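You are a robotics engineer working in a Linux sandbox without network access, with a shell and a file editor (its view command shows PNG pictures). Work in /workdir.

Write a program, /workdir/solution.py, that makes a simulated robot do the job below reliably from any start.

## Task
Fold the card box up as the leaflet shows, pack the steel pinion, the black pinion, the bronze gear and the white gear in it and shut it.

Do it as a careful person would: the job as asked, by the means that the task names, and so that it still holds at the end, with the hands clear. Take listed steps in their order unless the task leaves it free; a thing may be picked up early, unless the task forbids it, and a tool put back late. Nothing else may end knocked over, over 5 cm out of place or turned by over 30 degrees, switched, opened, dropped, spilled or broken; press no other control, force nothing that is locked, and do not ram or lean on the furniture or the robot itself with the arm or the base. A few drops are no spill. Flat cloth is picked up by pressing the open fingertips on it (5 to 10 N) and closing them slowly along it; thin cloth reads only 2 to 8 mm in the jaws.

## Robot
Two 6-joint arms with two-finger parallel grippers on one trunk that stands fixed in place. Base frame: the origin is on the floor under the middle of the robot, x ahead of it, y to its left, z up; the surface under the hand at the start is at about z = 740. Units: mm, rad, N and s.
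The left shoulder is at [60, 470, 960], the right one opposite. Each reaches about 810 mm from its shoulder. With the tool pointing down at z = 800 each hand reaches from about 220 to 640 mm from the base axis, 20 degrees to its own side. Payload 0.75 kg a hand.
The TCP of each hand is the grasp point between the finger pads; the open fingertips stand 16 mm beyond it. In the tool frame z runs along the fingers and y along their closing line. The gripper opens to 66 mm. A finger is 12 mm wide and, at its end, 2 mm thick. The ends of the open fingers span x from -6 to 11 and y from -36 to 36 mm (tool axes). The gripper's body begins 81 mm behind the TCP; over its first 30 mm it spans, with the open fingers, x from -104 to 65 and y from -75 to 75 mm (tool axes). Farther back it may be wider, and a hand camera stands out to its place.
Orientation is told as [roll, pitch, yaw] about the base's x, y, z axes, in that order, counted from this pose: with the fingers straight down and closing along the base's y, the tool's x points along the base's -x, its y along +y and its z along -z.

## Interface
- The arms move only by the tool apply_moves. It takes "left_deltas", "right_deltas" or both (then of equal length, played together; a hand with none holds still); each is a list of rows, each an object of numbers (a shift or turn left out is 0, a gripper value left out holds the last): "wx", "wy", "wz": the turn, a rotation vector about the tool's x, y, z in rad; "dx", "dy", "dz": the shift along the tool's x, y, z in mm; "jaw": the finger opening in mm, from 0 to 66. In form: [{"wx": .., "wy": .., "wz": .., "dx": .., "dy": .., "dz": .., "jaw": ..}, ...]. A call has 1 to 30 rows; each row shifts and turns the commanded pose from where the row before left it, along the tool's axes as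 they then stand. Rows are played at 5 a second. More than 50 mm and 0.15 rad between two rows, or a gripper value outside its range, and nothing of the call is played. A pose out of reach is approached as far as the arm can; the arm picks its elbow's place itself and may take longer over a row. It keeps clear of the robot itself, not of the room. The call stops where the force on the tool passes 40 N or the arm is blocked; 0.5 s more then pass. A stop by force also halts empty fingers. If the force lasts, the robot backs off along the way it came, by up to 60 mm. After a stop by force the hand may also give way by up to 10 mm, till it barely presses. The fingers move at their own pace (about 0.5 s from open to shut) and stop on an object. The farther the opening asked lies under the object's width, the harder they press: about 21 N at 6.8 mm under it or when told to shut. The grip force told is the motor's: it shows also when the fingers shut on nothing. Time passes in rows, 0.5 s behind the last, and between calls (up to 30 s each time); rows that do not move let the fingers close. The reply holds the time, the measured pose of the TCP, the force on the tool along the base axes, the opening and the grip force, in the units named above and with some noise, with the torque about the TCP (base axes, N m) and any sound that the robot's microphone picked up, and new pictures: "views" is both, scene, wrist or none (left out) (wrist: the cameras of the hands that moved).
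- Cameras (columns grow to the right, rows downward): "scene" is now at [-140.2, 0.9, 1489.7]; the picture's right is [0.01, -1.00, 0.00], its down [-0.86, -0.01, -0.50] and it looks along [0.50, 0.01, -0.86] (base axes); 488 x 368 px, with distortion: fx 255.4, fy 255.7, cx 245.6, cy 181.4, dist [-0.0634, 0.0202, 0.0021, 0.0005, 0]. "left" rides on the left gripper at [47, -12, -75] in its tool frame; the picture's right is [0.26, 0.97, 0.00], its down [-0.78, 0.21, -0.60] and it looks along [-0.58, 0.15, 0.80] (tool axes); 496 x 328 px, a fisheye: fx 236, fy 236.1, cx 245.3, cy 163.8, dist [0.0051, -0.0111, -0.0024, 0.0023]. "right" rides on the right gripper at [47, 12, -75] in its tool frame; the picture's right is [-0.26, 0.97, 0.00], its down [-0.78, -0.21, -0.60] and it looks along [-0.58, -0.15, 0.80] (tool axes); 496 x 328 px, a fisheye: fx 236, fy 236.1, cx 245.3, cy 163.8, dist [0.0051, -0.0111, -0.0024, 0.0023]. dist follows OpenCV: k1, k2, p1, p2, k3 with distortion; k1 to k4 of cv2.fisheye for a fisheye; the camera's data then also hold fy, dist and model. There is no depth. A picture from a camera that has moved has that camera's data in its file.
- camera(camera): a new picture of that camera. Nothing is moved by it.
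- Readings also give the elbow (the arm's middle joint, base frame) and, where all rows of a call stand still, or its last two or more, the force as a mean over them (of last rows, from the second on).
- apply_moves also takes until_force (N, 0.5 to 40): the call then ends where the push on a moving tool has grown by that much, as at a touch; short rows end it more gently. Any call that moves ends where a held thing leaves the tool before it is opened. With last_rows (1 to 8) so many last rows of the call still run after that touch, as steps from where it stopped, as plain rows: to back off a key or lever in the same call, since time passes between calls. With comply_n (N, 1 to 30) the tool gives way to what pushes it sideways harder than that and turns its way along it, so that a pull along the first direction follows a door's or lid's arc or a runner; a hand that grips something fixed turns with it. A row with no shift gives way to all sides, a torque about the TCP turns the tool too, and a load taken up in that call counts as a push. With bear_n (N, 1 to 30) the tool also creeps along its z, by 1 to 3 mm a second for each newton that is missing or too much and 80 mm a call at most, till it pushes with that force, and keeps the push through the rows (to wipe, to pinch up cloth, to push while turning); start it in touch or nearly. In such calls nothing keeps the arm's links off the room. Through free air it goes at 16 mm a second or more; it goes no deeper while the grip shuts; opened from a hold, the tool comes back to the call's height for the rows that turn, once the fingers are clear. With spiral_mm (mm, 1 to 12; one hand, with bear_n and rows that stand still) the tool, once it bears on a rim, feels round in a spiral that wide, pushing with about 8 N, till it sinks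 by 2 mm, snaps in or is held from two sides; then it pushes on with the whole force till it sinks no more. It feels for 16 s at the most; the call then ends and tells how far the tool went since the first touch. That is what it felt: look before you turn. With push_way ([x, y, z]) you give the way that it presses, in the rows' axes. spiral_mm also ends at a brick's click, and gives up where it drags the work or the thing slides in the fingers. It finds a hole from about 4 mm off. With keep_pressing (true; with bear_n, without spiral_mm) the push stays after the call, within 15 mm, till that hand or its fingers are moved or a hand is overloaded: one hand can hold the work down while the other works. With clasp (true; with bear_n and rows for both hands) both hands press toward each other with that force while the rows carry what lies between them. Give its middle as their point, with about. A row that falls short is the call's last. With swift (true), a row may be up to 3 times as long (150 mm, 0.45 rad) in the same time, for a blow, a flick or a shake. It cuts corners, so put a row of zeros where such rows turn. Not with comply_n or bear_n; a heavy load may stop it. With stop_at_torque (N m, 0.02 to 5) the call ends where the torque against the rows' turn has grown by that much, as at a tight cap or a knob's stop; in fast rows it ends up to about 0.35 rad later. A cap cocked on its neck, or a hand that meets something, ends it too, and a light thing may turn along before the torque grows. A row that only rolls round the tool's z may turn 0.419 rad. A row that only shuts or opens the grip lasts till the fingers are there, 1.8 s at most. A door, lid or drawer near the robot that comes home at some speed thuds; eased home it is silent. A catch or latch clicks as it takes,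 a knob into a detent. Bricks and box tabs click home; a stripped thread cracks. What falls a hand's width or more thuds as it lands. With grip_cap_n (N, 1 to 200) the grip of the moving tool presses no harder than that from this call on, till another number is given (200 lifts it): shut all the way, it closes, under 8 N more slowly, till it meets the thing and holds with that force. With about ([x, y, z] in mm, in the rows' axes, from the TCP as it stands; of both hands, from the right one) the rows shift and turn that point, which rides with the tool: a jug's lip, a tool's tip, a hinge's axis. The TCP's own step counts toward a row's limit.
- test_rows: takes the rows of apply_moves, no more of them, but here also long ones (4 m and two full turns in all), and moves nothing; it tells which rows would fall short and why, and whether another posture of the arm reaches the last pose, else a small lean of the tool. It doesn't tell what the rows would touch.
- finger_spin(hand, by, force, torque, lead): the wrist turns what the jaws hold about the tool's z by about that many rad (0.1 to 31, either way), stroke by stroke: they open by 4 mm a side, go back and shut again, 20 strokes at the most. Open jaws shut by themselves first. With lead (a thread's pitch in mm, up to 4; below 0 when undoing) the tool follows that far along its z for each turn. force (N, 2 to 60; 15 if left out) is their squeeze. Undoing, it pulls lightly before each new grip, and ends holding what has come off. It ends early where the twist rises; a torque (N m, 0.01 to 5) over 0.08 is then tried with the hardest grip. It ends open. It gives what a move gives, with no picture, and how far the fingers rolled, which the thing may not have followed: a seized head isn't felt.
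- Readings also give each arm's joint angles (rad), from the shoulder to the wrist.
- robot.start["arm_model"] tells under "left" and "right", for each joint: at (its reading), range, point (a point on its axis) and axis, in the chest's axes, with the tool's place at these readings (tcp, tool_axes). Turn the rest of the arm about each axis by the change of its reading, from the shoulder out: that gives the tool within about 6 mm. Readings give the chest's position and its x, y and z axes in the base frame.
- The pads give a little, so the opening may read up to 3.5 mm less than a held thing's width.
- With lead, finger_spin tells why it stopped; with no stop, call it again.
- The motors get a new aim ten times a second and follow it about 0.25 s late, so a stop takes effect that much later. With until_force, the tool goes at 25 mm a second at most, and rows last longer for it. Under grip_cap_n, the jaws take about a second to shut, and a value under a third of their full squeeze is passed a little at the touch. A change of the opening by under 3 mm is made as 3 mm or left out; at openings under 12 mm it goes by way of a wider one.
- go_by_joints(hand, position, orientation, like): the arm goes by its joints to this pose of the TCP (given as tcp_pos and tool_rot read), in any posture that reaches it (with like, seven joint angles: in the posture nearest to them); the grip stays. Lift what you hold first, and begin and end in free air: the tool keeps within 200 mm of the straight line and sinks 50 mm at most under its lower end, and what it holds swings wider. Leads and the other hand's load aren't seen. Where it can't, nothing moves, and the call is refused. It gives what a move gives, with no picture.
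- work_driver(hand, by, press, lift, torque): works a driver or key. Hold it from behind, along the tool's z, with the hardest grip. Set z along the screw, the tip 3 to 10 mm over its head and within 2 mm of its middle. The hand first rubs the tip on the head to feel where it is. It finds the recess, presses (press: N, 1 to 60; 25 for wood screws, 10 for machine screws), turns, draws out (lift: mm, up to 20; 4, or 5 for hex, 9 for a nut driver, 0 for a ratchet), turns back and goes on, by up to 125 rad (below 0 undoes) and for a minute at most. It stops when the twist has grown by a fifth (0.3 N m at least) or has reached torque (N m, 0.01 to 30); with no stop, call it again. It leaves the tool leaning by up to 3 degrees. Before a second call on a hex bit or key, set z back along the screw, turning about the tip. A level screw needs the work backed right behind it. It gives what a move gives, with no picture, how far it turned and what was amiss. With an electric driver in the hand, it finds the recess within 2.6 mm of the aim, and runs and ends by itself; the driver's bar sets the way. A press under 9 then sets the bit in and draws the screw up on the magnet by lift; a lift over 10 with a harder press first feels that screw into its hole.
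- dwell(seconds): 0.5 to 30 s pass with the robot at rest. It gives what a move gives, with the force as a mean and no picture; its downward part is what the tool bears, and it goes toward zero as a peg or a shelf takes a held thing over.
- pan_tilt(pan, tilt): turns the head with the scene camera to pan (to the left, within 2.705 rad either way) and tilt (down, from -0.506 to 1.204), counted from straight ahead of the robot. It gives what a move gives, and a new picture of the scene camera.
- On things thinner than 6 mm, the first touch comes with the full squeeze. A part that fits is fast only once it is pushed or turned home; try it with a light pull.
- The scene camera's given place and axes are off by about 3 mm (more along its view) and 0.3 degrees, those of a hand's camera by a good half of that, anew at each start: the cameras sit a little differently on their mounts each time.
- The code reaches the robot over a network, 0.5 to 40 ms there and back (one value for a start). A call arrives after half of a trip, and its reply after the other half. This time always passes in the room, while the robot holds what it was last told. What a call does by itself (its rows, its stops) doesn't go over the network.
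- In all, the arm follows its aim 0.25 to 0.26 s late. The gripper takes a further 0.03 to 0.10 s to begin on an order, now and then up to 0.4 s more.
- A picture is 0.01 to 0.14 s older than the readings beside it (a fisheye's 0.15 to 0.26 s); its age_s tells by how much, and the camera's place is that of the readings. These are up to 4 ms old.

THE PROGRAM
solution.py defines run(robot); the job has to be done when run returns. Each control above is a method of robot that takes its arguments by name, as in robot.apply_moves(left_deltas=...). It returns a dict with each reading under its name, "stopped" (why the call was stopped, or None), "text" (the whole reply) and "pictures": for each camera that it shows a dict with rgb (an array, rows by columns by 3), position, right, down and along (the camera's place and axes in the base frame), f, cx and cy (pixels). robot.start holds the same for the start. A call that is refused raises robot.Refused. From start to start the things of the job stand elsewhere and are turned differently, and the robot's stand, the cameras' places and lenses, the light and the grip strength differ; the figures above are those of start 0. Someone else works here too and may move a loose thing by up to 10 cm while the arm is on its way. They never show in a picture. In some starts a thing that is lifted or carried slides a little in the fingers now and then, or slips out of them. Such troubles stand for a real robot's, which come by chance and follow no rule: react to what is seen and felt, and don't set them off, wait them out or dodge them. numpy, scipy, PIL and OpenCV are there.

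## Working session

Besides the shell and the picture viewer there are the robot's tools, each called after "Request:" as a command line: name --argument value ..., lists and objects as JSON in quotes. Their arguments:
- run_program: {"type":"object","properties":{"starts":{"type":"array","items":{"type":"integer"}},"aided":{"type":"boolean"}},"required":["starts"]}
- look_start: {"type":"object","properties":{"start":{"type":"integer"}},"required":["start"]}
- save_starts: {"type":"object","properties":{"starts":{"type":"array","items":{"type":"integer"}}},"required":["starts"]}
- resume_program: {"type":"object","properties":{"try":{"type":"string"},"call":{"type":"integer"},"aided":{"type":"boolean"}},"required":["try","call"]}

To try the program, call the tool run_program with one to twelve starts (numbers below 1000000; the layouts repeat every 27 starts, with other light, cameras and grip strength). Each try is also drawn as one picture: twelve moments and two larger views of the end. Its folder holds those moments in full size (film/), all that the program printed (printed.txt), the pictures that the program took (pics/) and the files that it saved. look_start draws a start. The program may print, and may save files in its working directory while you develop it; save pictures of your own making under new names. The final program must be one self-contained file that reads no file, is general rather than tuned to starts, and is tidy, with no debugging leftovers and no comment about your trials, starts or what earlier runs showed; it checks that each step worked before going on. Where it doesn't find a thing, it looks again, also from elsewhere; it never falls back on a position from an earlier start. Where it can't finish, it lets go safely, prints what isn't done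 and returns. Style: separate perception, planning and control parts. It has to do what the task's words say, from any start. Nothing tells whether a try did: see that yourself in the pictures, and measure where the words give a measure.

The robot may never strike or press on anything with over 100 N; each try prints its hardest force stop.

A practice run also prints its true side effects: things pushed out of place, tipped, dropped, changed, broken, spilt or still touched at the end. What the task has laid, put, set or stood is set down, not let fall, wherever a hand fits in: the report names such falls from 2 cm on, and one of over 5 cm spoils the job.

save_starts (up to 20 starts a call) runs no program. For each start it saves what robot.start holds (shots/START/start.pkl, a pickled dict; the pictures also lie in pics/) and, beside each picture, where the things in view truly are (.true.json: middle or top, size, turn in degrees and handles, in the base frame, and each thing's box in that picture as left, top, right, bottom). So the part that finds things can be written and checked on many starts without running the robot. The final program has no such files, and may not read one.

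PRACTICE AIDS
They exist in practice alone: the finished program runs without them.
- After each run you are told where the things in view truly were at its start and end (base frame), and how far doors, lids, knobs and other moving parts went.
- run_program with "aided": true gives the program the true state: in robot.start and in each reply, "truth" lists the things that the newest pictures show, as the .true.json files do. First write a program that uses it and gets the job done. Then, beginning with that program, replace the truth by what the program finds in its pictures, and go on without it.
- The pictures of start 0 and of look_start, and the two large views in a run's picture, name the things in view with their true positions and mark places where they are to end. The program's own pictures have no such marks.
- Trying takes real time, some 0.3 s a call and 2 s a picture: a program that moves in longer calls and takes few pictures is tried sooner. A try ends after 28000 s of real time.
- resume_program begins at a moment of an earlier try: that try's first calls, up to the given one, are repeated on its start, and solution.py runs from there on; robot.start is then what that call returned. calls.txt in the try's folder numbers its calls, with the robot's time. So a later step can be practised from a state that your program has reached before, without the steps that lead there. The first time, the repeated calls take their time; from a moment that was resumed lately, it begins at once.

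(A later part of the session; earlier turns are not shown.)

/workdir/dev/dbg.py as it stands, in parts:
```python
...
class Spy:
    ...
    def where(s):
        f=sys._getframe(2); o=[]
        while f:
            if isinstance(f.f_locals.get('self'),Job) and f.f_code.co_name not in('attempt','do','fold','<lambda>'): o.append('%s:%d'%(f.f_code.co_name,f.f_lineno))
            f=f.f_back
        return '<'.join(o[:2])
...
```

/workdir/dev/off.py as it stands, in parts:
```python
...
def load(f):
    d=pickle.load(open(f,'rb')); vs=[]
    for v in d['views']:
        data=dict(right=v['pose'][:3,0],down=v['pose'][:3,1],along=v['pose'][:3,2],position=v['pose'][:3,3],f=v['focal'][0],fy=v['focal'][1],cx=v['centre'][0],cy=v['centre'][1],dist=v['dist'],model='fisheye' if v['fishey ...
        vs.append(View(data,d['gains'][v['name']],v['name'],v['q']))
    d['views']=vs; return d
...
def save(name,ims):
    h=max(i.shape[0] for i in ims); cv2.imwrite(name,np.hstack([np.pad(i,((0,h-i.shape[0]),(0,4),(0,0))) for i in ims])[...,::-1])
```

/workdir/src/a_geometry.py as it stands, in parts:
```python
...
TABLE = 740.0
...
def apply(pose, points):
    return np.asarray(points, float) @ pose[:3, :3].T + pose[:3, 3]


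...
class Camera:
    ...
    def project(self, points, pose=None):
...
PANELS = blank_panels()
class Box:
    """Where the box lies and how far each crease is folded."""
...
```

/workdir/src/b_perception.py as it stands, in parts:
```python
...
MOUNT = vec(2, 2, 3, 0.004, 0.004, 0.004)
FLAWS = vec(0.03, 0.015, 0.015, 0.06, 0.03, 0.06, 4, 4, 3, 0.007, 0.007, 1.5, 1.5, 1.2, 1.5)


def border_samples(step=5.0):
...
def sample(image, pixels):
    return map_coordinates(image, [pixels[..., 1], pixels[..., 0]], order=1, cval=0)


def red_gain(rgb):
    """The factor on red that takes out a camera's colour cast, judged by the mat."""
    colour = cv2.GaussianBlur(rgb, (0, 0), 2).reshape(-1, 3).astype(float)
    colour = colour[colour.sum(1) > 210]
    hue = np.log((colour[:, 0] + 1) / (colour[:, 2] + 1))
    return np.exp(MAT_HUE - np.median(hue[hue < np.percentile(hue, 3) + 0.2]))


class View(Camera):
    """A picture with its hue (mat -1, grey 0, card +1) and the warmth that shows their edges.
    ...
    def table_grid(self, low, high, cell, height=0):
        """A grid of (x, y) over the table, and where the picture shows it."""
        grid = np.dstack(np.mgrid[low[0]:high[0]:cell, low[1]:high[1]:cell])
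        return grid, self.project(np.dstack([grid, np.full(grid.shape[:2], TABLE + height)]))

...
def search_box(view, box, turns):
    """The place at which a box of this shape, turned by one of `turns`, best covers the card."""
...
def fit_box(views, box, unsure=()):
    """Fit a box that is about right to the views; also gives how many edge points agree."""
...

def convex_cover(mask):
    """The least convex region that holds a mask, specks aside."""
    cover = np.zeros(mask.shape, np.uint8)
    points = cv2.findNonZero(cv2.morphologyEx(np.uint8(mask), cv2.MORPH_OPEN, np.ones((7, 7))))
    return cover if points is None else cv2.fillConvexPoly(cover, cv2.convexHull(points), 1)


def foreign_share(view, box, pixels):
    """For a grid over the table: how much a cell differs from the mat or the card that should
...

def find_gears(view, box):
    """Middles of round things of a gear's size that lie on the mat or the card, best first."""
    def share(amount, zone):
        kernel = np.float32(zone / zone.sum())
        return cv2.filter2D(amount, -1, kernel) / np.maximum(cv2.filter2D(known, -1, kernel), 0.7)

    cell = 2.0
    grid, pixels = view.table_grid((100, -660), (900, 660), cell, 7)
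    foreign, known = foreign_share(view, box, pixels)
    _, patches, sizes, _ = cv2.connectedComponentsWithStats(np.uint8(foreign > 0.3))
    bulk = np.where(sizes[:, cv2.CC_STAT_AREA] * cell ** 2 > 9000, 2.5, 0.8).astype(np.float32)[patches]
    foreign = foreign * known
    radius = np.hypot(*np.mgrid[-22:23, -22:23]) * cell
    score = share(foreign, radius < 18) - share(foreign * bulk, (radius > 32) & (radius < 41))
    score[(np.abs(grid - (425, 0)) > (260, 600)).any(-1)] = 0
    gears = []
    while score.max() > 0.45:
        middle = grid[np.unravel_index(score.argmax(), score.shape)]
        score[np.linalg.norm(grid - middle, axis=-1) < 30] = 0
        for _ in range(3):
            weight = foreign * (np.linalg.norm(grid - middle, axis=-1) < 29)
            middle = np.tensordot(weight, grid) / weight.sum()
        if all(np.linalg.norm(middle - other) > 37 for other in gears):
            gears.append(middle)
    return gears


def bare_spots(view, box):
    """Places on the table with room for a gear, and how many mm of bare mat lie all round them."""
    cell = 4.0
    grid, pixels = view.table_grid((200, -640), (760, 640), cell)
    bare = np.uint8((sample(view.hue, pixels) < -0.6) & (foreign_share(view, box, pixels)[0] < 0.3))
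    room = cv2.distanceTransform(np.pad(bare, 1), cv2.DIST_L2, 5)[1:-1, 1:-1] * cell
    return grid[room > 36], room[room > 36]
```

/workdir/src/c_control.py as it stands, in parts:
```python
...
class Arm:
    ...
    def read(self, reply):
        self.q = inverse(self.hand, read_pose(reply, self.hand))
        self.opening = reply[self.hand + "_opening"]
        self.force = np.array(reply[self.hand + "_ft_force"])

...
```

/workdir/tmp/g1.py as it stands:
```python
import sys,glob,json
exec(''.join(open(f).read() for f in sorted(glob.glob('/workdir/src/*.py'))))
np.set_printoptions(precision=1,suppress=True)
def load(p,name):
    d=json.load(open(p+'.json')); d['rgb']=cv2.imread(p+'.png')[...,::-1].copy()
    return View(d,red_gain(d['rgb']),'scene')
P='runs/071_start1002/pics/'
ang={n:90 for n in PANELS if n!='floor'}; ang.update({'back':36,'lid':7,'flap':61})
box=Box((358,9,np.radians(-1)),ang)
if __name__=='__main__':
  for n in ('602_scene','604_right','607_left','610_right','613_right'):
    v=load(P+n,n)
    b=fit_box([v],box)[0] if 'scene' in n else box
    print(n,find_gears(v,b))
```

```bash
cd /workdir && cat tmp/p9.py; echo ----; cat tmp/p8.py; ls shots | wc -l; ls shots/1; nproc
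```

```text
exec(open('/workdir/dev/off.py').read())
d=load(sorted(glob.glob('runs/065_start172/look_*.pkl'))[0]); v=d['views'][0]; b=Box(d['place']); area=swept_area(b); print(b.place)
spots,room=bare_spots(v,b)
for g in find_gears(v,b):
    for h in HANDS:
        try: print(g,h,lean_of(picking_attitude(h,g)))
        except Failure as e: print(g,h,e)
x,y=spots.T; u=(x<565)&(y>300)&(y<505)&(area.query(spots)[0]>52)
for xx in range(560,300,-20): print(xx,[(int(y[u&(x==xx)].min()),int(y[u&(x==xx)].max()))] if (u&(x==xx)).any() else '')
for lean in (12,20,26,30,36,42):
    R=gear_attitude('left',vec(590,60),lean); print(lean,[xx for xx in range(300,640,20) if reaches('left',vec(xx,480),R)])
----
# parking plan for every layout, gears moved in a synthetic way
exec(open('/workdir/dev/off.py').read())
for r in sorted(glob.glob('runs/06[56]_start*'))+sorted(glob.glob('runs/063_start*')):
    d=load(sorted(glob.glob(r+'/look_*.pkl'))[0]); v=d['views'][0]; b=Box(d['place']); area=swept_area(b)
    spots,room=bare_spots(v,b); o=[]
    for g in sorted([g for g in find_gears(v,b) if area.query(g)[0]<44 or abs(g[1])<300],key=lambda g:-abs(g[1])):
        h=gear_hand(g)
        try:
            R=picking_attitude(h,g); s=parking_spot(h,g,R,spots[room>36],room[room>36],area); o.append('%s/%.0f'%(ints(s),lean_of(R))+('' if reaches(h,s,gear_attitude(h,vec(360,14),PACK_LEAN)) else '!'))
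            room=np.minimum(room,np.linalg.norm(spots-s,axis=1)-21)
        except Failure as e: o.append(str(e))
    print(r[5:],*o)
27
pics
start.pkl
2
```

```bash
cd /workdir && cat dev/off.py; echo ----; cat tmp/p6.py; echo ----; cat tmp/p7.py; echo; cat tmp/p4.py; ls shots/1/pics; python - <<'EOF'
import json
print(json.load(open('/workdir/shots/2/pics/000_scene.true.json'))[:30] if 0 else [ (t['name']) for t in json.load(open('/workdir/shots/2/pics/000_scene.true.json'))])
EOF
```

```text
# offline helpers for look pickles
import sys,glob,pickle,time
exec(''.join(open(f).read() for f in sorted(glob.glob('/workdir/src/*.py')))); exec(open('/workdir/dev/dbg.py').read())
def load(f):
    d=pickle.load(open(f,'rb')); vs=[]
    for v in d['views']:
        data=dict(right=v['pose'][:3,0],down=v['pose'][:3,1],along=v['pose'][:3,2],position=v['pose'][:3,3],f=v['focal'][0],fy=v['focal'][1],cx=v['centre'][0],cy=v['centre'][1],dist=v['dist'],model='fisheye' if v['fisheye'] else '',rgb=v['rgb'])
        vs.append(View(data,d['gains'][v['name']],v['name'],v['q']))
    d['views']=vs; return d
def overlay(view,boxes,scale=4,edges=None,pad=25):
    px=view.project(placed(boxes[0],...)[0]); lo=np.maximum(px.min(0)-pad,0).astype(int); hi=np.minimum(px.max(0)+pad,view.rgb.shape[1::-1]).astype(int)
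    im=cv2.resize(view.rgb[lo[1]:hi[1],lo[0]:hi[0]],None,fx=scale,fy=scale,interpolation=cv2.INTER_CUBIC)
    for b,c in zip(boxes,((0,255,0),(255,0,0),(255,255,0))):
        p=(view.project(placed(b,...)[0])-lo+.5)*scale-.5
        for i in range(len(PANELS)): cv2.polylines(im,[np.round(p[FACE==2*i+1]*8).astype(np.int32)],True,c,1,cv2.LINE_AA,3)
    if edges is not None:
        for p in (edges.pixels-lo+.5)*scale-.5: cv2.circle(im,tuple(np.round(p).astype(int)),1,(255,255,255),-1)
    return im
def save(name,ims):
    h=max(i.shape[0] for i in ims); cv2.imwrite(name,np.hstack([np.pad(i,((0,h-i.shape[0]),(0,4),(0,0))) for i in ims])[...,::-1])
----
# gear detection on all scene looks
exec(open('/workdir/dev/off.py').read())
files=sum([sorted(glob.glob('runs/%s/look_*.pkl'%a)) for a in sys.argv[1:]],[]); E=[]
for f in files:
    d=load(f)
    if not d['gears'] or 'shut' in d['doing']: continue
    b=Box(d['place'],{**d['before'][1],**{k:v for k,v in d['true'].items()}})
    found=find_gears(d['views'][0],b); T={g:p[:2] for g,p in d['gears'].items()}
    inv=np.linalg.inv(b.pose)
    for g,p in T.items():
        e=min([np.linalg.norm(p-q) for q in found]+[99]); inside=np.abs(apply(inv,(*p,TABLE))[:2]).max()<80
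        if e>6 and not inside: print(f[5:],d['doing'],'miss',g,p,round(e))
        elif e<=6: E.append(e)
    for q in found:
        if min(np.linalg.norm(p-q) for p in T.values())>12: print(f[5:],d['doing'],'false',q)
print(len(E),np.mean(E))
----
exec(open('/workdir/dev/off.py').read())
ims=[]
for f in sys.argv[1:]:
    d=load(f); v=d['views'][0]; b=Box(d['place'],{**d['before'][1],**d['true']})
    grid,pixels=v.table_grid((100,-660),(900,660),2.0,7); fo,kn=foreign_share(v,b,pixels)
    rgb=np.dstack([sample(v.rgb[...,c].astype(np.float32),pixels) for c in range(3)]).astype(np.uint8)
    m=np.dstack([fo*255,fo*kn*255,kn*90]).astype(np.uint8)
    for g in find_gears(v,b): cv2.circle(rgb,(int((g[1]+660)/2),int((g[0]-100)/2)),14,(255,0,0),1)
    ims.append(np.vstack([rgb[::-1,::-1],m[::-1,::-1]]))
save('tmp/a.png',ims)

exec(open('/workdir/dev/off.py').read())
ims=[]
for f in sorted(glob.glob('runs/058_start0/look_4[2-8]*.pkl'))[:5]:
    d=load(f); v=d['views'][0]; b,_=find_box([v],Box(*d['before']),{})
    g=find_gears(v,b); print(f,np.round(g).tolist(),[ints(x) for x in d['gears'].values()])
ims.append(overlay(v,[b],6))
save('tmp/a.png',ims)
000_left.json
000_left.png
000_left.true.json
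000_right.json
000_right.png
000_right.true.json
000_scene.json
000_scene.png
000_scene.true.jsonTraceback (most recent call last):
  File "<stdin>", line 2, in <module>
TypeError: string indices must be integers, not 'str'
```

```bash
cd /workdir && cat > tmp/g2.py <<'EOF'
# compare gear finders on scene looks, with a gear pasted next to the leaflet
exec(open('/workdir/dev/off.py').read())
old=find_gears; real_share=foreign_share
def new(view, box, R=36):
    def share(amount, zone):
        kernel = np.float32(zone / zone.sum())
        return cv2.filter2D(amount, -1, kernel) / np.maximum(cv2.filter2D(known, -1, kernel), 0.7)
    cell = 2.0
    grid, pixels = view.table_grid((100, -660), (900, 660), cell, 7)
    radius = np.hypot(*np.mgrid[-22:23, -22:23]) * cell
    foreign, known = foreign_share(view, box, pixels)
    _, patches, sizes, _ = cv2.connectedComponentsWithStats(np.uint8(foreign > 0.3))
    bulk = np.where(sizes[:, cv2.CC_STAT_AREA] * cell ** 2 > 9000, 2.5, 0.8).astype(np.float32)[patches]
    known = known * (cv2.morphologyEx(np.uint8(foreign > 0.3), cv2.MORPH_OPEN, np.uint8(radius < R)) == 0)
    foreign = foreign * known
    score = share(foreign, radius < 18) - share(foreign * bulk, (radius > 32) & (radius < 41))
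    score[(np.abs(grid - (425, 0)) > (260, 600)).any(-1)] = 0
    gears = []; new.scores=[]
    while score.max() > 0.45:
        middle = grid[np.unravel_index(score.argmax(), score.shape)]; sc=score.max()
        score[np.linalg.norm(grid - middle, axis=-1) < 30] = 0
        for _ in range(3):
            weight = foreign * (np.linalg.norm(grid - middle, axis=-1) < 29)
            middle = np.tensordot(weight, grid) / weight.sum()
        if all(np.linalg.norm(middle - other) > 37 for other in gears):
            gears.append(middle); new.scores.append(sc)
    return gears
if __name__=='__main__':
    files=sum([sorted(glob.glob('runs/%s/look_*.pkl'%a)) for a in sys.argv[1:]],[]); E={'old':[],'new':[]}
    for f in files[::2]:
        d=load(f)
        if not d['gears'] or 'shut' in d['doing'] or d['place'] is None: continue
        b=Box(d['place'],{**d['before'][1],**{k:v for k,v in d['true'].items()}})
        T={g:p[:2] for g,p in d['gears'].items()}; inv=np.linalg.inv(b.pose)
        for nm,fn in (('old',old),('new',new)):
            found=fn(d['views'][0],b)
            for g,p in T.items():
                e=min([np.linalg.norm(p-q) for q in found]+[99]); inside=np.abs(apply(inv,(*p,TABLE))[:2]).max()<80
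                if e>6 and not inside: print(nm,f[5:],d['doing'],'miss',g,p,round(e))
                elif e<=6: E[nm].append(e)
            for i,q in enumerate(found):
                if min(np.linalg.norm(p-q) for p in T.values())>15: print(nm,f[5:],d['doing'],'false',q,round(new.scores[i],2) if nm=='new' else '')
    print({k:(len(v),np.mean(v)) for k,v in E.items()})
EOF
timeout 560 python tmp/g2.py '067_*' '070_*' > tmp/g2.out 2>&1; wc -l tmp/g2.out; head -40 tmp/g2.out; tail -1 tmp/g2.out
```

```text
55 tmp/g2.out
old 067_start22/look_409.pkl raising the back wall miss black pinion [576.3 390. ] 6
new 067_start22/look_409.pkl raising the back wall miss black pinion [576.3 390. ] 6
old 067_start22/look_448.pkl folding the far wing miss black pinion [576.3 390. ] 6
new 067_start22/look_448.pkl folding the far wing miss black pinion [576.3 390. ] 6
new 067_start30/look_175.pkl folding the near side up false [ 558.4 -574.7] 0.66
new 067_start30/look_273.pkl folding the front ears in false [ 559.6 -574.2] 0.61
new 067_start30/look_322.pkl folding the back ears in false [ 560.4 -578.6] 0.82
new 067_start30/look_389.pkl locking the front wall false [ 554.2 -576.5] 0.77
new 067_start30/look_431.pkl folding the near wing false [ 551.3 -578.5] 0.77
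new 067_start30/look_472.pkl folding the flap false [ 556.9 -587.2] 0.77
new 067_start30/look_505.pkl packing the gears false [ 553. -581.] 0.8
new 067_start30/look_543.pkl packing the gears false [ 556.3 -586.3] 0.77
old 070_start346/look_099.pkl setting the gears aside miss steel pinion [556.4 463.6] 6
old 070_start346/look_099.pkl setting the gears aside miss black pinion [481.2 483.9] 6
new 070_start346/look_099.pkl setting the gears aside miss steel pinion [556.4 463.6] 6
new 070_start346/look_099.pkl setting the gears aside miss black pinion [481.2 483.9] 6
old 070_start346/look_130.pkl folding the near side up miss steel pinion [556.4 463.6] 6
old 070_start346/look_130.pkl folding the near side up miss black pinion [481.2 483.9] 7
new 070_start346/look_130.pkl folding the near side up miss steel pinion [556.4 463.6] 6
new 070_start346/look_130.pkl folding the near side up miss black pinion [481.2 483.9] 7
old 070_start346/look_187.pkl folding the far side up miss steel pinion [556.4 463.6] 6
old 070_start346/look_187.pkl folding the far side up miss black pinion [481.2 483.9] 6
new 070_start346/look_187.pkl folding the far side up miss steel pinion [556.4 463.6] 6
new 070_start346/look_187.pkl folding the far side up miss black pinion [481.2 483.9] 6
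old 070_start346/look_240.pkl folding the front ears in miss steel pinion [556.4 463.6] 6
old 070_start346/look_240.pkl folding the front ears in miss black pinion [481.2 483.9] 6
new 070_start346/look_240.pkl folding the front ears in miss steel pinion [556.4 463.6] 6
new 070_start346/look_240.pkl folding the front ears in miss black pinion [481.2 483.9] 6
old 070_start346/look_294.pkl folding the back ears in miss steel pinion [556.4 463.6] 6
old 070_start346/look_294.pkl folding the back ears in miss black pinion [481.2 483.9] 6
new 070_start346/look_294.pkl folding the back ears in miss steel pinion [556.4 463.6] 6
new 070_start346/look_294.pkl folding the back ears in miss black pinion [481.2 483.9] 6
old 070_start346/look_382.pkl raising the front wall miss steel pinion [556.4 463.6] 6
old 070_start346/look_382.pkl raising the front wall miss black pinion [481.2 483.9] 7
new 070_start346/look_382.pkl raising the front wall miss steel pinion [556.4 463.6] 6
new 070_start346/look_382.pkl raising the front wall miss black pinion [481.2 483.9] 7
old 070_start346/look_421.pkl locking the front wall miss steel pinion [556.4 463.6] 6
old 070_start346/look_421.pkl locking the front wall miss black pinion [481.2 483.9] 7
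new 070_start346/look_421.pkl locking the front wall miss steel pinion [556.4 463.6] 6
new 070_start346/look_421.pkl locking the front wall miss black pinion [481.2 483.9] 7
{'old': (873, np.float64(2.478589011140218)), 'new': (873, np.float64(2.476036290133966))}
```

```bash
cd /workdir && python - <<'EOF'
s=open('tmp/g2.py').read()
s=s.replace("""    known = known * (cv2.morphologyEx(np.uint8(foreign > 0.3), cv2.MORPH_OPEN, np.uint8(radius < R)) == 0)
""","""    light = sample(view.colour.sum(-1), pixels)
    pale = (foreign > 0.3) & (cv2.blur(light, (15, 15)) > 0.75 * np.median(light[(foreign < 0.3) & (known > 0)]))
    known = known * (cv2.morphologyEx(np.uint8(pale), cv2.MORPH_OPEN, np.uint8(radius < R)) == 0); new.maps=(foreign,known,pale)
""").replace("e>6 and","e>8 and").replace("e<=6","e<=8")
open('tmp/g2.py','w').write(s)
EOF
cat > tmp/g3.py <<'EOF'
__name__='x'
exec(open('/workdir/tmp/g2.py').read())
import json
def loadp(p):
    d=json.load(open(p+'.json')); d['rgb']=cv2.imread(p+'.png')[...,::-1].copy()
    return View(d,red_gain(d['rgb']),'scene')
P='runs/071_start1002/pics/'
ang={n:90 for n in PANELS if n!='floor'}; ang.update({'back':36,'lid':7,'flap':61})
v=loadp(P+'602_scene'); b=fit_box([v],Box((358,9,np.radians(-1)),ang))[0]
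print(new(v,b),new.scores)
fo,kn,pale=new.maps
cv2.imwrite('tmp/a.png',cv2.resize((np.dstack([pale*120,fo*kn*255,fo*255])).astype(np.uint8)[::-1,::-1],None,fx=1.5,fy=1.5))
for n in ('061','079','098','116','130'):
    v=loadp(P+n+'_scene'); b=fit_box([v],search_box(v,Box((350,0,0)),range(-72,73,4)))[0]; print(n,old(v,b),new(v,b),np.round(new.scores,2).tolist())
EOF
python tmp/g3.py
```

```text
[array([397.4, -15.6]), array([335.8,  44. ]), array([571.4,  61.3]), array([402.2,  43.1])] [np.float32(0.9994259), np.float32(0.99490273), np.float32(0.8744691), np.float32(0.50003314)]
061 [array([553.5, 132.2]), array([ 447.6, -157.8]), array([528.4,  16.7]), array([523.8, 210.4])] [array([553.5, 132.2]), array([ 447.6, -157.8]), array([528.4,  16.7]), array([523.8, 210.4])] [0.9900000095367432, 0.9900000095367432, 0.9300000071525574, 0.9100000262260437]
079 [array([554., 132.]), array([ 447.6, -157.7]), array([528.6,  16.8]), array([561.9, 457.1])] [array([554., 132.]), array([ 447.6, -157.7]), array([528.6,  16.8]), array([561.9, 457.1])] [0.9900000095367432, 0.9900000095367432, 0.9300000071525574, 0.8899999856948853]
098 [array([553.5, 131.9]), array([528.4,  16.8]), array([ 561.6, -458.3]), array([562. , 457.1])] [array([553.5, 131.9]), array([528.4,  16.8]), array([ 561.6, -458.3]), array([562. , 457.1])] [0.9900000095367432, 0.9300000071525574, 0.9300000071525574, 0.8899999856948853]
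116 [array([499.8, 507.8]), array([528.6,  16.8]), array([ 561.7, -458.5]), array([561.8, 457.5])] [array([499.8, 507.8]), array([528.6,  16.8]), array([ 561.7, -458.5]), array([561.8, 457.5])] [0.9800000190734863, 0.9300000071525574, 0.9300000071525574, 0.8999999761581421]
130 [array([499.9, 507.9]), array([ 561.5, -458.4]), array([561.7, 457. ])] [array([499.9, 507.9]), array([ 561.5, -458.4]), array([571.9,  61.6]), array([561.7, 457. ])] [0.9800000190734863, 0.9300000071525574, 0.9100000262260437, 0.8999999761581421]
```

View /workdir/tmp/a.png

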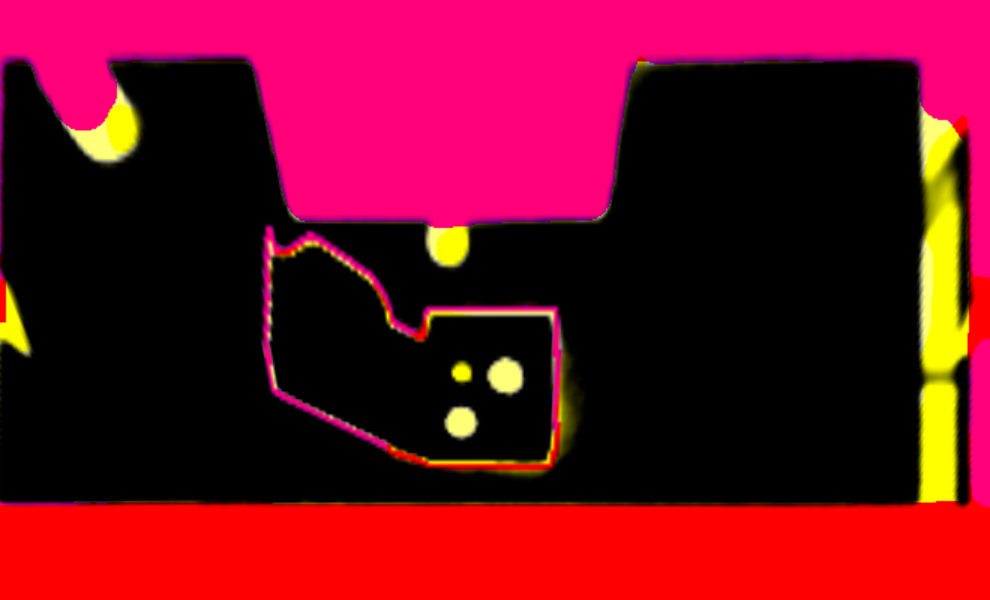

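```bash
cd /workdir && cat > tmp/ed.py <<'EOF'
def sub(f,pairs):
    s=open(f).read()
    for a,b in pairs:
        assert s.count(a)==1,(f,a,s.count(a))
        s=s.replace(a,b)
    open(f,'w').write(s)
EOF
python - <<'EOF'
exec(open('/workdir/tmp/ed.py').read())
sub('/workdir/src/b_perception.py',[
('''def convex_cover(mask):
    """The least convex region that holds a mask, specks aside."""
    cover = np.zeros(mask.shape, np.uint8)
    points = cv2.findNonZero(cv2.morphologyEx(np.uint8(mask), cv2.MORPH_OPEN, np.ones((7, 7))))
    return cover if points is None else cv2.fillConvexPoly(cover, cv2.convexHull(points), 1)
''','''def patch_sizes(mask):
    """For each cell, how many cells its patch of the mask has."""
    _, patches, stats, _ = cv2.connectedComponentsWithStats(np.uint8(mask))
    return stats[patches, cv2.CC_STAT_AREA] * (patches > 0)


def convex_cover(mask):
    """The least convex region that holds the larger patches of a mask."""
    cover = np.zeros(mask.shape, np.uint8)
    sizes = patch_sizes(cv2.morphologyEx(np.uint8(mask), cv2.MORPH_OPEN, np.ones((7, 7))))
    points = cv2.findNonZero(np.uint8(sizes > 0.1 * sizes.max()))
    return cover if points is None else cv2.fillConvexPoly(cover, cv2.convexHull(points), 1)
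'''),
('''    foreign, known = foreign_share(view, box, pixels)
    _, patches, sizes, _ = cv2.connectedComponentsWithStats(np.uint8(foreign > 0.3))
    bulk = np.where(sizes[:, cv2.CC_STAT_AREA] * cell ** 2 > 9000, 2.5, 0.8).astype(np.float32)[patches]
    foreign = foreign * known
    radius = np.hypot(*np.mgrid[-22:23, -22:23]) * cell
''','''    radius = np.hypot(*np.mgrid[-22:23, -22:23]) * cell
    foreign, known = foreign_share(view, box, pixels)
    bulk = np.float32(np.where(patch_sizes(foreign > 0.3) * cell ** 2 > 9000, 2.5, 0.8))
    light = sample(view.colour.sum(-1), pixels)
    pale = (foreign > 0.3) & (cv2.blur(light, (15, 15)) > 0.75 * np.average(light, weights=known + 1e-9))
    leaflet = cv2.morphologyEx(np.uint8(pale), cv2.MORPH_OPEN, np.uint8(radius < 36))
    known = known * (1 - leaflet)
    foreign = foreign * known
'''),
])
EOF
cat > tmp/g4.py <<'EOF'
exec(open('/workdir/dev/off.py').read())
files=sum([sorted(glob.glob('runs/%s/look_*.pkl'%a)) for a in sys.argv[2:]],[]); E=[]
for f in files[::int(sys.argv[1])]:
    d=load(f)
    if not d['gears'] or 'shut' in d['doing'] or d['place'] is None: continue
    b=Box(d['place'],{**d['before'][1],**{k:v for k,v in d['true'].items()}})
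    T={g:p[:2] for g,p in d['gears'].items()}; inv=np.linalg.inv(b.pose)
    for k,v in enumerate(d['views']):
        found=find_gears(v,b)
        for g,p in T.items():
            e=min([np.linalg.norm(p-q) for q in found]+[99]); inside=np.abs(apply(inv,(*p,TABLE))[:2]).max()<80
            if e>9 and not inside and k==0: print(f[5:],d['doing'],'miss',g,p,round(e))
            elif e<=9: E.append(e)
        for i,q in enumerate(found):
            if min(np.linalg.norm(p-q) for p in T.values())>15: print(f[5:],d['doing'],v.name,'false',q,v.project((*q,TABLE)))
print(len(E),np.mean(E))
EOF
(timeout 560 python tmp/g4.py 2 '067_*' '070_*' > tmp/g4a.out 2>&1 &  timeout 560 python tmp/g4.py 2 '066_*' '065_*' '069_*' > tmp/g4b.out 2>&1; wait); wc -l tmp/g4?.out; grep -v "left false\|right false" tmp/g4a.out | tail -20;  grep -v "left false\|right false" tmp/g4b.out | tail -30; grep -h "left false\|right false" tmp/g4?.out | tail -12; python tmp/g1.py
```

```text
   24 tmp/g4a.out
  172 tmp/g4b.out
  196 total
070_start341/look_050.pkl finding the box scene false [686.3  87.4] [229.3 139.9]
070_start341/look_083.pkl setting the gears aside scene false [686.5  86. ] [229.5 139.9]
070_start341/look_117.pkl setting the gears aside scene false [686.4  87.7] [229.2 139.9]
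070_start341/look_139.pkl folding the near side up scene false [686.7  88.5] [229.1 139.9]
070_start346/look_066.pkl setting the gears aside scene false [ 689.  -116.6] [269.8 133.5]
902 2.583676631462653
069_start336/look_081.pkl setting the gears aside scene false [692.2  92.6] [225.7 131.7]
069_start336/look_105.pkl setting the gears aside scene false [692.9  92. ] [225.9 131.7]
069_start336/look_132.pkl folding the near side up scene false [692.6  91.8] [225.9 131.7]
069_start336/look_187.pkl folding the near side up scene false [692.7  92.4] [225.8 131.7]
069_start336/look_238.pkl folding the far side up scene false [692.5  92.9] [225.7 131.7]
069_start336/look_285.pkl folding the front ears in scene false [692.6  92.7] [225.7 131.7]
069_start336/look_333.pkl folding the back ears in scene false [692.1  92.1] [225.8 131.8]
069_start341/look_066.pkl setting the gears aside scene false [685.9  89.6] [228.4 139.4]
069_start341/look_097.pkl setting the gears aside scene false [686.1  88.5] [228.6 139.4]
069_start341/look_123.pkl folding the near side up scene false [685.9  89. ] [228.5 139.4]
069_start341/look_179.pkl folding the near side up scene false [686.3  89.3] [228.5 139.4]
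069_start342/look_066.pkl setting the gears aside scene false [684.6 -54.2] [256.3 131.9]
069_start342/look_091.pkl setting the gears aside scene false [685.2 -53.3] [256.1 131.8]
069_start342/look_120.pkl setting the gears aside scene false [684.8 -53.4] [256.1 131.9]
069_start342/look_142.pkl folding the near side up scene false [684.9 -53.3] [256.1 131.9]
069_start342/look_195.pkl folding the far side up scene false [684.5 -54.2] [256.3 131.9]
069_start342/look_249.pkl folding the front ears in scene false [684.3 -52.8] [256.  131.9]
069_start342/look_295.pkl folding the back ears in scene false [684.6 -52.7] [256.  131.9]
069_start342/look_371.pkl raising the front wall scene false [684.2 -52.8] [256. 132.]
069_start342/look_415.pkl raising the back wall scene false [684.2 -52.5] [255.9 132. ]
069_start342/look_453.pkl folding the far wing scene false [684.1 -53. ] [256. 132.]
069_start342/look_487.pkl packing the gears scene false [684.  -52.8] [256. 132.]
069_start344/look_067.pkl setting the gears aside scene false [ 679.8 -113.7] [266.6 140.3]
069_start344/look_095.pkl setting the gears aside scene false [ 680.2 -113.6] [266.6 140.3]
069_start344/look_120.pkl setting the gears aside scene false [ 680.  -113.6] [266.6 140.3]
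069_start344/look_176.pkl folding the near side up scene false [ 679.7 -114. ] [266.6 140.3]
069_start344/look_231.pkl folding the far side up scene false [ 680.1 -113.7] [266.6 140.3]
069_start344/look_279.pkl folding the front ears in scene false [ 679.4 -113.7] [266.6 140.4]
069_start63/look_113.pkl setting the gears aside scene false [680.5  80.4] [227.1 131.4]
1662 2.8403586249397628
069_start337/look_227.pkl folding the far side up right false [ 653.8 -202.9] [251.5 318.5]
069_start337/look_227.pkl folding the far side up right false [ 262.8 -186.9] [192.5  98.9]
069_start337/look_274.pkl folding the front ears in right false [ 661.  -204.9] [236.1 316.6]
069_start337/look_322.pkl folding the back ears in left false [663.3 167.4] [234.6 317.2]
069_start338/look_190.pkl folding the near side up left false [678.2 132.3] [218.  312.3]
069_start344/look_279.pkl folding the front ears in right false [ 665.1 -265.3] [208.1 317.6]
069_start345/look_231.pkl folding the far side up right false [ 656.4 -186.9] [259.2 316.3]
069_start345/look_277.pkl folding the front ears in right false [ 659.9 -186.8] [245.1 315.6]
069_start345/look_277.pkl folding the front ears in right false [ 652.6 -133. ] [272.9 310.6]
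069_start345/look_325.pkl folding the back ears in left false [653.7 197.8] [254. 313.]
069_start345/look_391.pkl locking the front wall right false [574.7 132.8] [350.  154.1]
069_start63/look_398.pkl locking the front wall right false [576.4 128.8] [346.9 155.3]
602_scene [array([397.4, -15.6]), array([335.8,  44. ]), array([571.5,  61.4]), array([402.2,  43.1])]
604_right [array([ 175. , -582.9])]
607_left [array([382. ,  -7.5]), array([320.1,  49.9]), array([385.4,  46.7]), array([165.6, 545.7]), array([ 420.1, -118.4])]
610_right [array([393.5, -20.7]), array([334.2,  38.7]), array([398.3,  36. ]), array([ 196.8, -590.9]), array([ 275.9, -597.5])]
613_right [array([ 240.9, -597. ])]
```

```bash
cd /workdir && cat > tmp/g5.py <<'EOF'
exec(open('/workdir/dev/off.py').read())
ims=[]
for f,k in (('runs/069_start336/look_081.pkl',0),('runs/069_start344/look_120.pkl',0),('runs/069_start345/look_277.pkl',1),('runs/069_start63/look_398.pkl',1)):
    d=load(f); v=d['views'][k]; b=Box(d['place'],{**d['before'][1],**d['true']})
    grid,pixels=v.table_grid((100,-660),(900,660),2.0,7); fo,kn=foreign_share(v,b,pixels)
    light = sample(v.colour.sum(-1), pixels)
    pale = (cv2.blur(light, (15, 15)) > 0.75 * np.average(light, weights=kn + 1e-9))
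    rgb=np.dstack([sample(v.rgb[...,c].astype(np.float32),pixels) for c in range(3)]).astype(np.uint8)
    m=np.dstack([fo*255,pale*155,kn*190]).astype(np.uint8)
    for g in find_gears(v,b): cv2.circle(rgb,(int((g[1]+660)/2),int((g[0]-100)/2)),14,(255,0,0),1)
    ims.append(cv2.resize(np.hstack([rgb[::-1,::-1],m[::-1,::-1]]),None,fx=.8,fy=.8))
save('tmp/a.png',[np.vstack(ims)])
EOF
python tmp/g5.py
```

```text
(no output)
```

View /workdir/tmp/a.png

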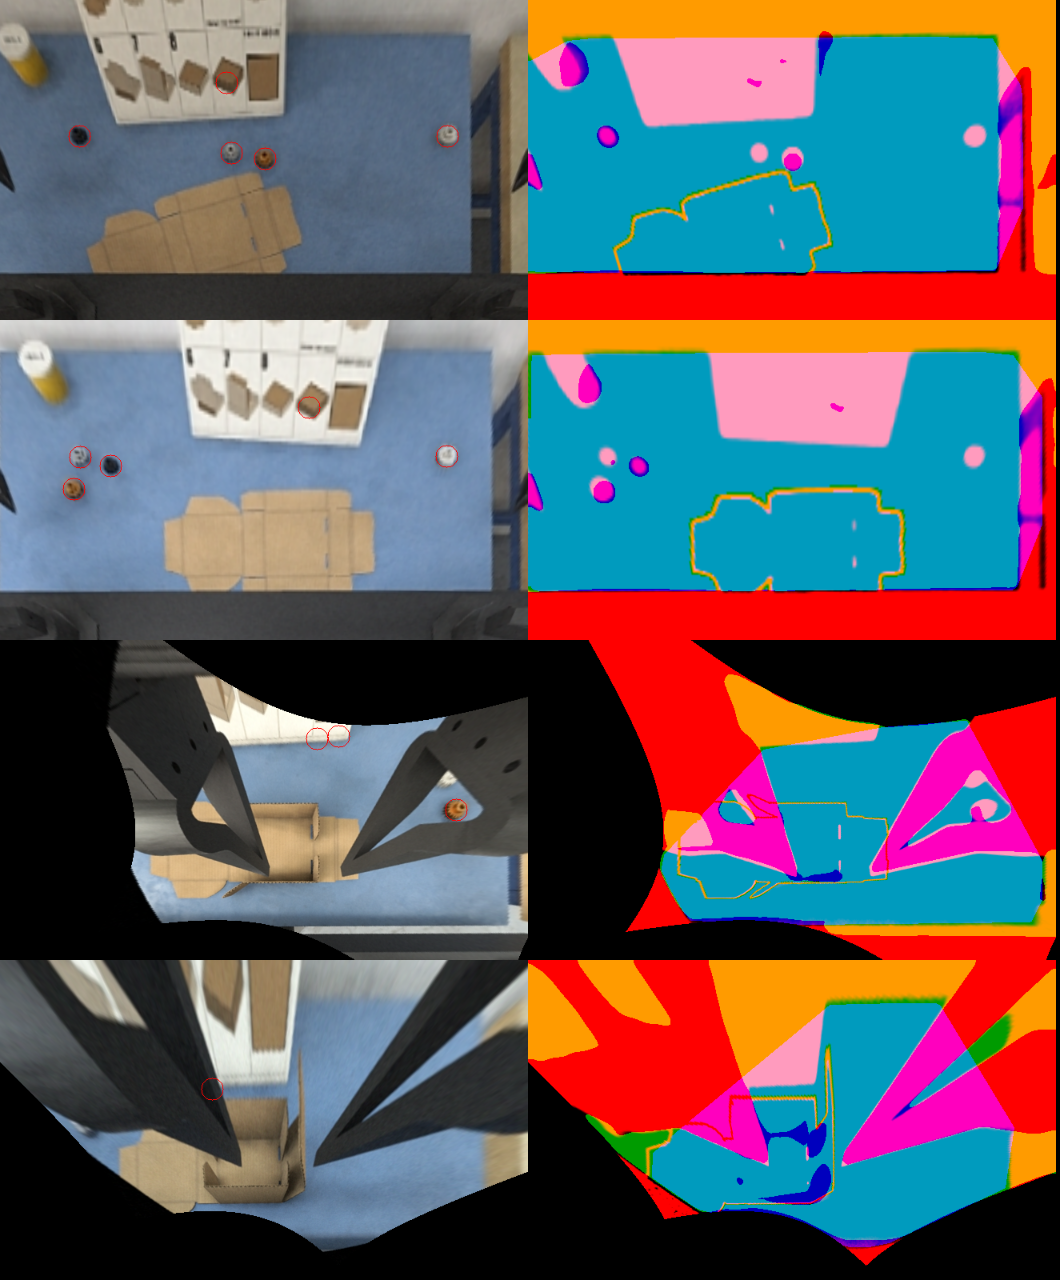

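```bash
cd /workdir && cp bak/src_071/b_perception.py src/b_perception.py && python - <<'EOF'
exec(open('/workdir/tmp/ed.py').read())
s=open('/workdir/src/b_perception.py').read()
a=s.index('def find_gears'); b=s.index('def bare_spots')
s=s[:a]+'''def leaflet_in(view, pixels, foreign, known):
    """The cells of a 2 mm grid that a pale thing, much wider than a gear, covers."""
    light = sample(view.colour.sum(-1), pixels)
    pale = (foreign > 0.3) & (cv2.blur(light, (15, 15)) > 0.6 * np.average(light, weights=known + 1e-9))
    return cv2.morphologyEx(np.uint8(pale), cv2.MORPH_OPEN, np.uint8(RADIUS < 36))


def find_gears(view, box):
    """Middles of round things of a gear's size that lie on the mat or the card, best first."""
    def mean(amount, zone):
        return cv2.filter2D(amount, -1, np.float32(zone / zone.sum()))

    def share(amount, zone):
        return mean(amount, zone) / np.maximum(mean(known, zone), 0.7)

    grid, pixels = view.table_grid((100, -660), (900, 660), 2.0, 7)
    foreign, known = foreign_share(view, box, pixels)
    _, patches, sizes, _ = cv2.connectedComponentsWithStats(np.uint8(foreign > 0.3))
    bulk = np.where(sizes[:, cv2.CC_STAT_AREA] > 2250, 2.5, 0.8).astype(np.float32)[patches]
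    known = known * (1 - leaflet_in(view, pixels, foreign, known))
    foreign = foreign * known
    ring = (RADIUS > 32) & (RADIUS < 41)
    score = share(foreign, RADIUS < 18) - share(foreign * bulk, ring)
    score[(np.abs(grid - (425, 0)) > (260, 600)).any(-1) | (mean(known - foreign, ring) < 0.4)] = 0
    gears = []
    while score.max() > 0.45:
        middle = grid[np.unravel_index(score.argmax(), score.shape)]
        score[np.linalg.norm(grid - middle, axis=-1) < 30] = 0
        for _ in range(3):
            weight = foreign * (np.linalg.norm(grid - middle, axis=-1) < 29)
            middle = np.tensordot(weight, grid) / weight.sum()
        if all(np.linalg.norm(middle - other) > 37 for other in gears):
            gears.append(middle)
    return gears


'''+s[b:]
s=s.replace('''1.5, 1.5, 1.2, 1.5)
''','''1.5, 1.5, 1.2, 1.5)
RADIUS = 2.0 * np.hypot(*np.mgrid[-22:23, -22:23])  # from the middle of a patch of a 2 mm grid
''',1)
open('/workdir/src/b_perception.py','w').write(s)
EOF
(timeout 560 python tmp/g4.py 2 '067_*' '070_*' > tmp/g4a.out 2>&1 &  timeout 560 python tmp/g4.py 2 '066_*' '065_*' '069_*' > tmp/g4b.out 2>&1; wait); wc -l tmp/g4?.out; grep -v "left false\|right false" tmp/g4a.out | tail -20;  grep -v "left false\|right false" tmp/g4b.out | tail -30; grep -h "left false\|right false" tmp/g4?.out | tail -12; python tmp/g1.py
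```

```text
   15 tmp/g4a.out
  108 tmp/g4b.out
  123 total
903 2.5770268550759967
065_start29/look_144.pkl folding the near side up miss black pinion [500.5 496. ] 12
065_start29/look_199.pkl folding the far side up miss black pinion [500.5 496. ] 13
065_start29/look_255.pkl folding the front ears in miss black pinion [500.5 496. ] 12
065_start29/look_303.pkl folding the back ears in miss black pinion [500.5 496. ] 12
065_start29/look_383.pkl raising the front wall miss black pinion [500.5 496. ] 12
065_start29/look_427.pkl raising the back wall miss black pinion [500.5 496. ] 11
065_start29/look_469.pkl folding the far wing miss black pinion [500.5 496. ] 12
065_start29/look_504.pkl packing the gears miss black pinion [500.5 496. ] 12
065_start314/look_050.pkl finding the box scene false [ 689.8 -588.2] [349.6 140.5]
065_start314/look_084.pkl setting the gears aside scene false [ 689.8 -588.3] [349.6 140.5]
065_start314/look_121.pkl setting the gears aside scene false [ 689.6 -588.5] [349.7 140.5]
065_start314/look_143.pkl folding the near side up scene false [ 691.1 -588.5] [349.6 140.4]
065_start314/look_199.pkl folding the far side up scene false [ 691.1 -588.7] [349.6 140.4]
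065_start314/look_252.pkl folding the front ears in scene false [ 690.  -588.2] [349.6 140.5]
065_start314/look_300.pkl folding the back ears in scene false [ 689.9 -588. ] [349.6 140.5]
065_start314/look_378.pkl raising the front wall scene false [ 691.2 -588.5] [349.6 140.4]
065_start314/look_424.pkl raising the back wall scene false [ 691.3 -588.5] [349.6 140.3]
065_start314/look_466.pkl folding the far wing scene false [ 691.2 -588.7] [349.6 140.3]
065_start314/look_501.pkl packing the gears scene false [ 689.9 -587.9] [349.6 140.5]
065_start314/look_540.pkl packing the gears scene false [ 691.2 -588.5] [349.6 140.3]
065_start87/look_179.pkl folding the near side up scene false [ 688.4 -585.8] [358.8 136.7]
065_start87/look_376.pkl raising the front wall scene false [ 688.2 -585.9] [358.8 136.8]
065_start87/look_420.pkl raising the back wall scene false [ 687.1 -585.4] [358.8 136.9]
065_start87/look_464.pkl folding the far wing scene false [ 687.3 -585.4] [358.8 136.9]
065_start87/look_500.pkl packing the gears scene false [ 687.  -585.8] [358.9 136.9]
065_start87/look_532.pkl packing the gears scene false [ 686.8 -585.7] [358.8 136.9]
069_start335/look_464.pkl folding the near wing scene false [591.  300.7] [173.7 145.1]
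069_start335/look_464.pkl folding the near wing scene false [ 684.9 -585.7] [377.2 130.6]
069_start335/look_571.pkl packing the gears scene false [ 684.3 -585.9] [377.3 130.7]
1671 2.865740182063329
065_start229/look_344.pkl folding the back ears in left false [663.3 163.9] [237.2 317.1]
069_start336/look_400.pkl locking the front wall right false [ 192.2 -158.8] [55.6 14.6]
069_start337/look_176.pkl folding the near side up left false [676.  180.3] [236.9 312.6]
069_start337/look_227.pkl folding the far side up right false [ 653.8 -202.9] [251.5 318.5]
069_start337/look_227.pkl folding the far side up right false [ 262.8 -186.9] [192.5  98.9]
069_start337/look_274.pkl folding the front ears in right false [ 661.1 -205.2] [236.  316.6]
069_start337/look_322.pkl folding the back ears in left false [663.2 166.4] [234.1 317.2]
069_start338/look_190.pkl folding the near side up left false [678.2 132.3] [218.  312.3]
069_start341/look_380.pkl locking the front wall right false [463.6 430.2] [483.1 102.1]
069_start345/look_231.pkl folding the far side up right false [ 656.4 -186.9] [259.2 316.3]
069_start345/look_277.pkl folding the front ears in right false [ 659.9 -186.8] [245.1 315.6]
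069_start345/look_325.pkl folding the back ears in left false [653.7 197.8] [254. 313.]
602_scene [array([397.4, -15.6]), array([335.8,  44. ]), array([566.9,  61.4]), array([402.2,  43.1])]
604_right [array([ 175. , -582.9])]
607_left [array([382. ,  -7.5]), array([320.1,  49.9]), array([385.4,  46.7]), array([165.6, 545.7])]
610_right [array([393.5, -20.7]), array([334.2,  38.7]), array([398.3,  36. ]), array([ 276.8, -597.4])]
613_right [array([ 240.9, -597. ])]
```

```bash
cd /workdir && python - <<'EOF'
exec(open('/workdir/tmp/ed.py').read())
sub('/workdir/src/b_perception.py',[
("cv2.MORPH_OPEN, np.uint8(RADIUS < 36))","cv2.MORPH_OPEN, np.ones((25, 61)))"),
('''RADIUS = 2.0 * np.hypot(*np.mgrid[-22:23, -22:23])  # from the middle of a patch of a 2 mm grid
''',''),
('''    ring = (RADIUS > 32) & (RADIUS < 41)
    score = share(foreign, RADIUS < 18)''','''    radius = 2.0 * np.hypot(*np.mgrid[-22:23, -22:23])
    ring = (radius > 32) & (radius < 41)
    score = share(foreign, radius < 18)'''),
("ring) < 0.4)]","ring) < 0.45)]")])
EOF
(timeout 560 python tmp/g4.py 2 '067_*' '070_*' > tmp/g4a.out 2>&1 &  timeout 560 python tmp/g4.py 2 '066_*' '065_*' '069_*' > tmp/g4b.out 2>&1; wait); wc -l tmp/g4?.out; grep -v "left false\|right false" tmp/g4a.out | tail -20;  grep -v "left false\|right false" tmp/g4b.out | awk '{split($1,a,"/"); k=a[1] $(NF-3); if(!(a[1] in s)||s[a[1]]<2){print; s[a[1]]++}}' | tail -30; python tmp/g1.py
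```

```text
  10 tmp/g4a.out
 105 tmp/g4b.out
 115 total
067_start63/look_459.pkl folding the near wing scene false [588.5 311.8] [171.8 146.8]
902 2.5742981841346193
066_start11/look_417.pkl raising the back wall scene false [590.3 300.4] [169.1 144.4]
066_start11/look_456.pkl folding the far wing scene false [580.  289.7] [171.3 146.2]
066_start115/look_442.pkl folding the near wing scene false [547.5 165.2] [212.8 158.6]
066_start115/look_481.pkl folding the flap scene false [547.5 179.4] [210.1 158.6]
066_start21/look_117.pkl setting the gears aside miss black pinion [556.  488.9] 45
066_start21/look_139.pkl folding the near side up miss black pinion [556.  488.9] 45
065_start115/look_100.pkl setting the gears aside miss black pinion [502.3 477.3] 11
065_start115/look_126.pkl folding the near side up miss black pinion [502.3 477.3] 12
065_start144/look_113.pkl setting the gears aside miss black pinion [557.6 485.9] 44
065_start144/look_135.pkl folding the near side up miss black pinion [557.6 485.9] 44
065_start172/look_128.pkl folding the near side up miss black pinion [563.7 487.4] 9
065_start172/look_184.pkl folding the near side up miss black pinion [563.7 487.4] 10
065_start201/look_115.pkl setting the gears aside miss black pinion [560.4 489.3] 41
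065_start201/look_138.pkl folding the near side up miss black pinion [560.4 489.3] 41
065_start229/look_466.pkl folding the near wing scene false [587.7 260.3] [192.2 152.4]
065_start229/look_466.pkl folding the near wing scene false [ 575.2 -251.2] [297.3 154.4]
065_start286/look_124.pkl setting the gears aside miss black pinion [498.2 476.4] 11
065_start286/look_146.pkl folding the near side up miss black pinion [498.2 476.4] 10
065_start29/look_122.pkl setting the gears aside miss black pinion [500.5 496. ] 12
065_start29/look_144.pkl folding the near side up miss black pinion [500.5 496. ] 12
065_start314/look_084.pkl setting the gears aside scene false [ 692.9 -590.2] [349.8 140.1]
065_start314/look_121.pkl setting the gears aside scene false [ 692.7 -590.3] [349.8 140.2]
069_start336/look_441.pkl folding the near wing scene false [590.5 310.5] [175.7 147.5]
602_scene [array([397.4, -15.6]), array([335.8,  44. ]), array([575.1,  61.6]), array([402.2,  43.1])]
604_right [array([ 175. , -582.9])]
607_left [array([382. ,  -7.5]), array([320.1,  49.9]), array([385.4,  46.7]), array([165.6, 545.7])]
610_right [array([393.5, -20.7]), array([334.2,  38.7]), array([398.3,  36. ]), array([ 276.8, -597.4])]
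613_right [array([ 240.9, -597. ])]awk: cmd. line:1: (FILENAME=- FNR=85) fatal: attempt to access field -1
```

```bash
cd /workdir && sed -i "s#for f,k in .*#for f,k in (('runs/066_start115/look_481.pkl',0),('runs/066_start11/look_456.pkl',0),('runs/065_start314/look_084.pkl',0)):#; s#0.75 \*#0.6 *#" tmp/g5.py && python tmp/g5.py; grep "scene false" tmp/g4?.out | grep "flap\|packing\|aside\|side up\|ears\|front wall\|finding" | grep -v start314 | cut -d: -f2- | head -20
```

```text
066_start115/look_481.pkl folding the flap scene false [547.5 179.4] [210.1 158.6]
066_start115/look_514.pkl packing the gears scene false [547.5 179.2] [210.1 158.6]
066_start115/look_545.pkl packing the gears scene false [547.3 179.2] [210.1 158.6]
```

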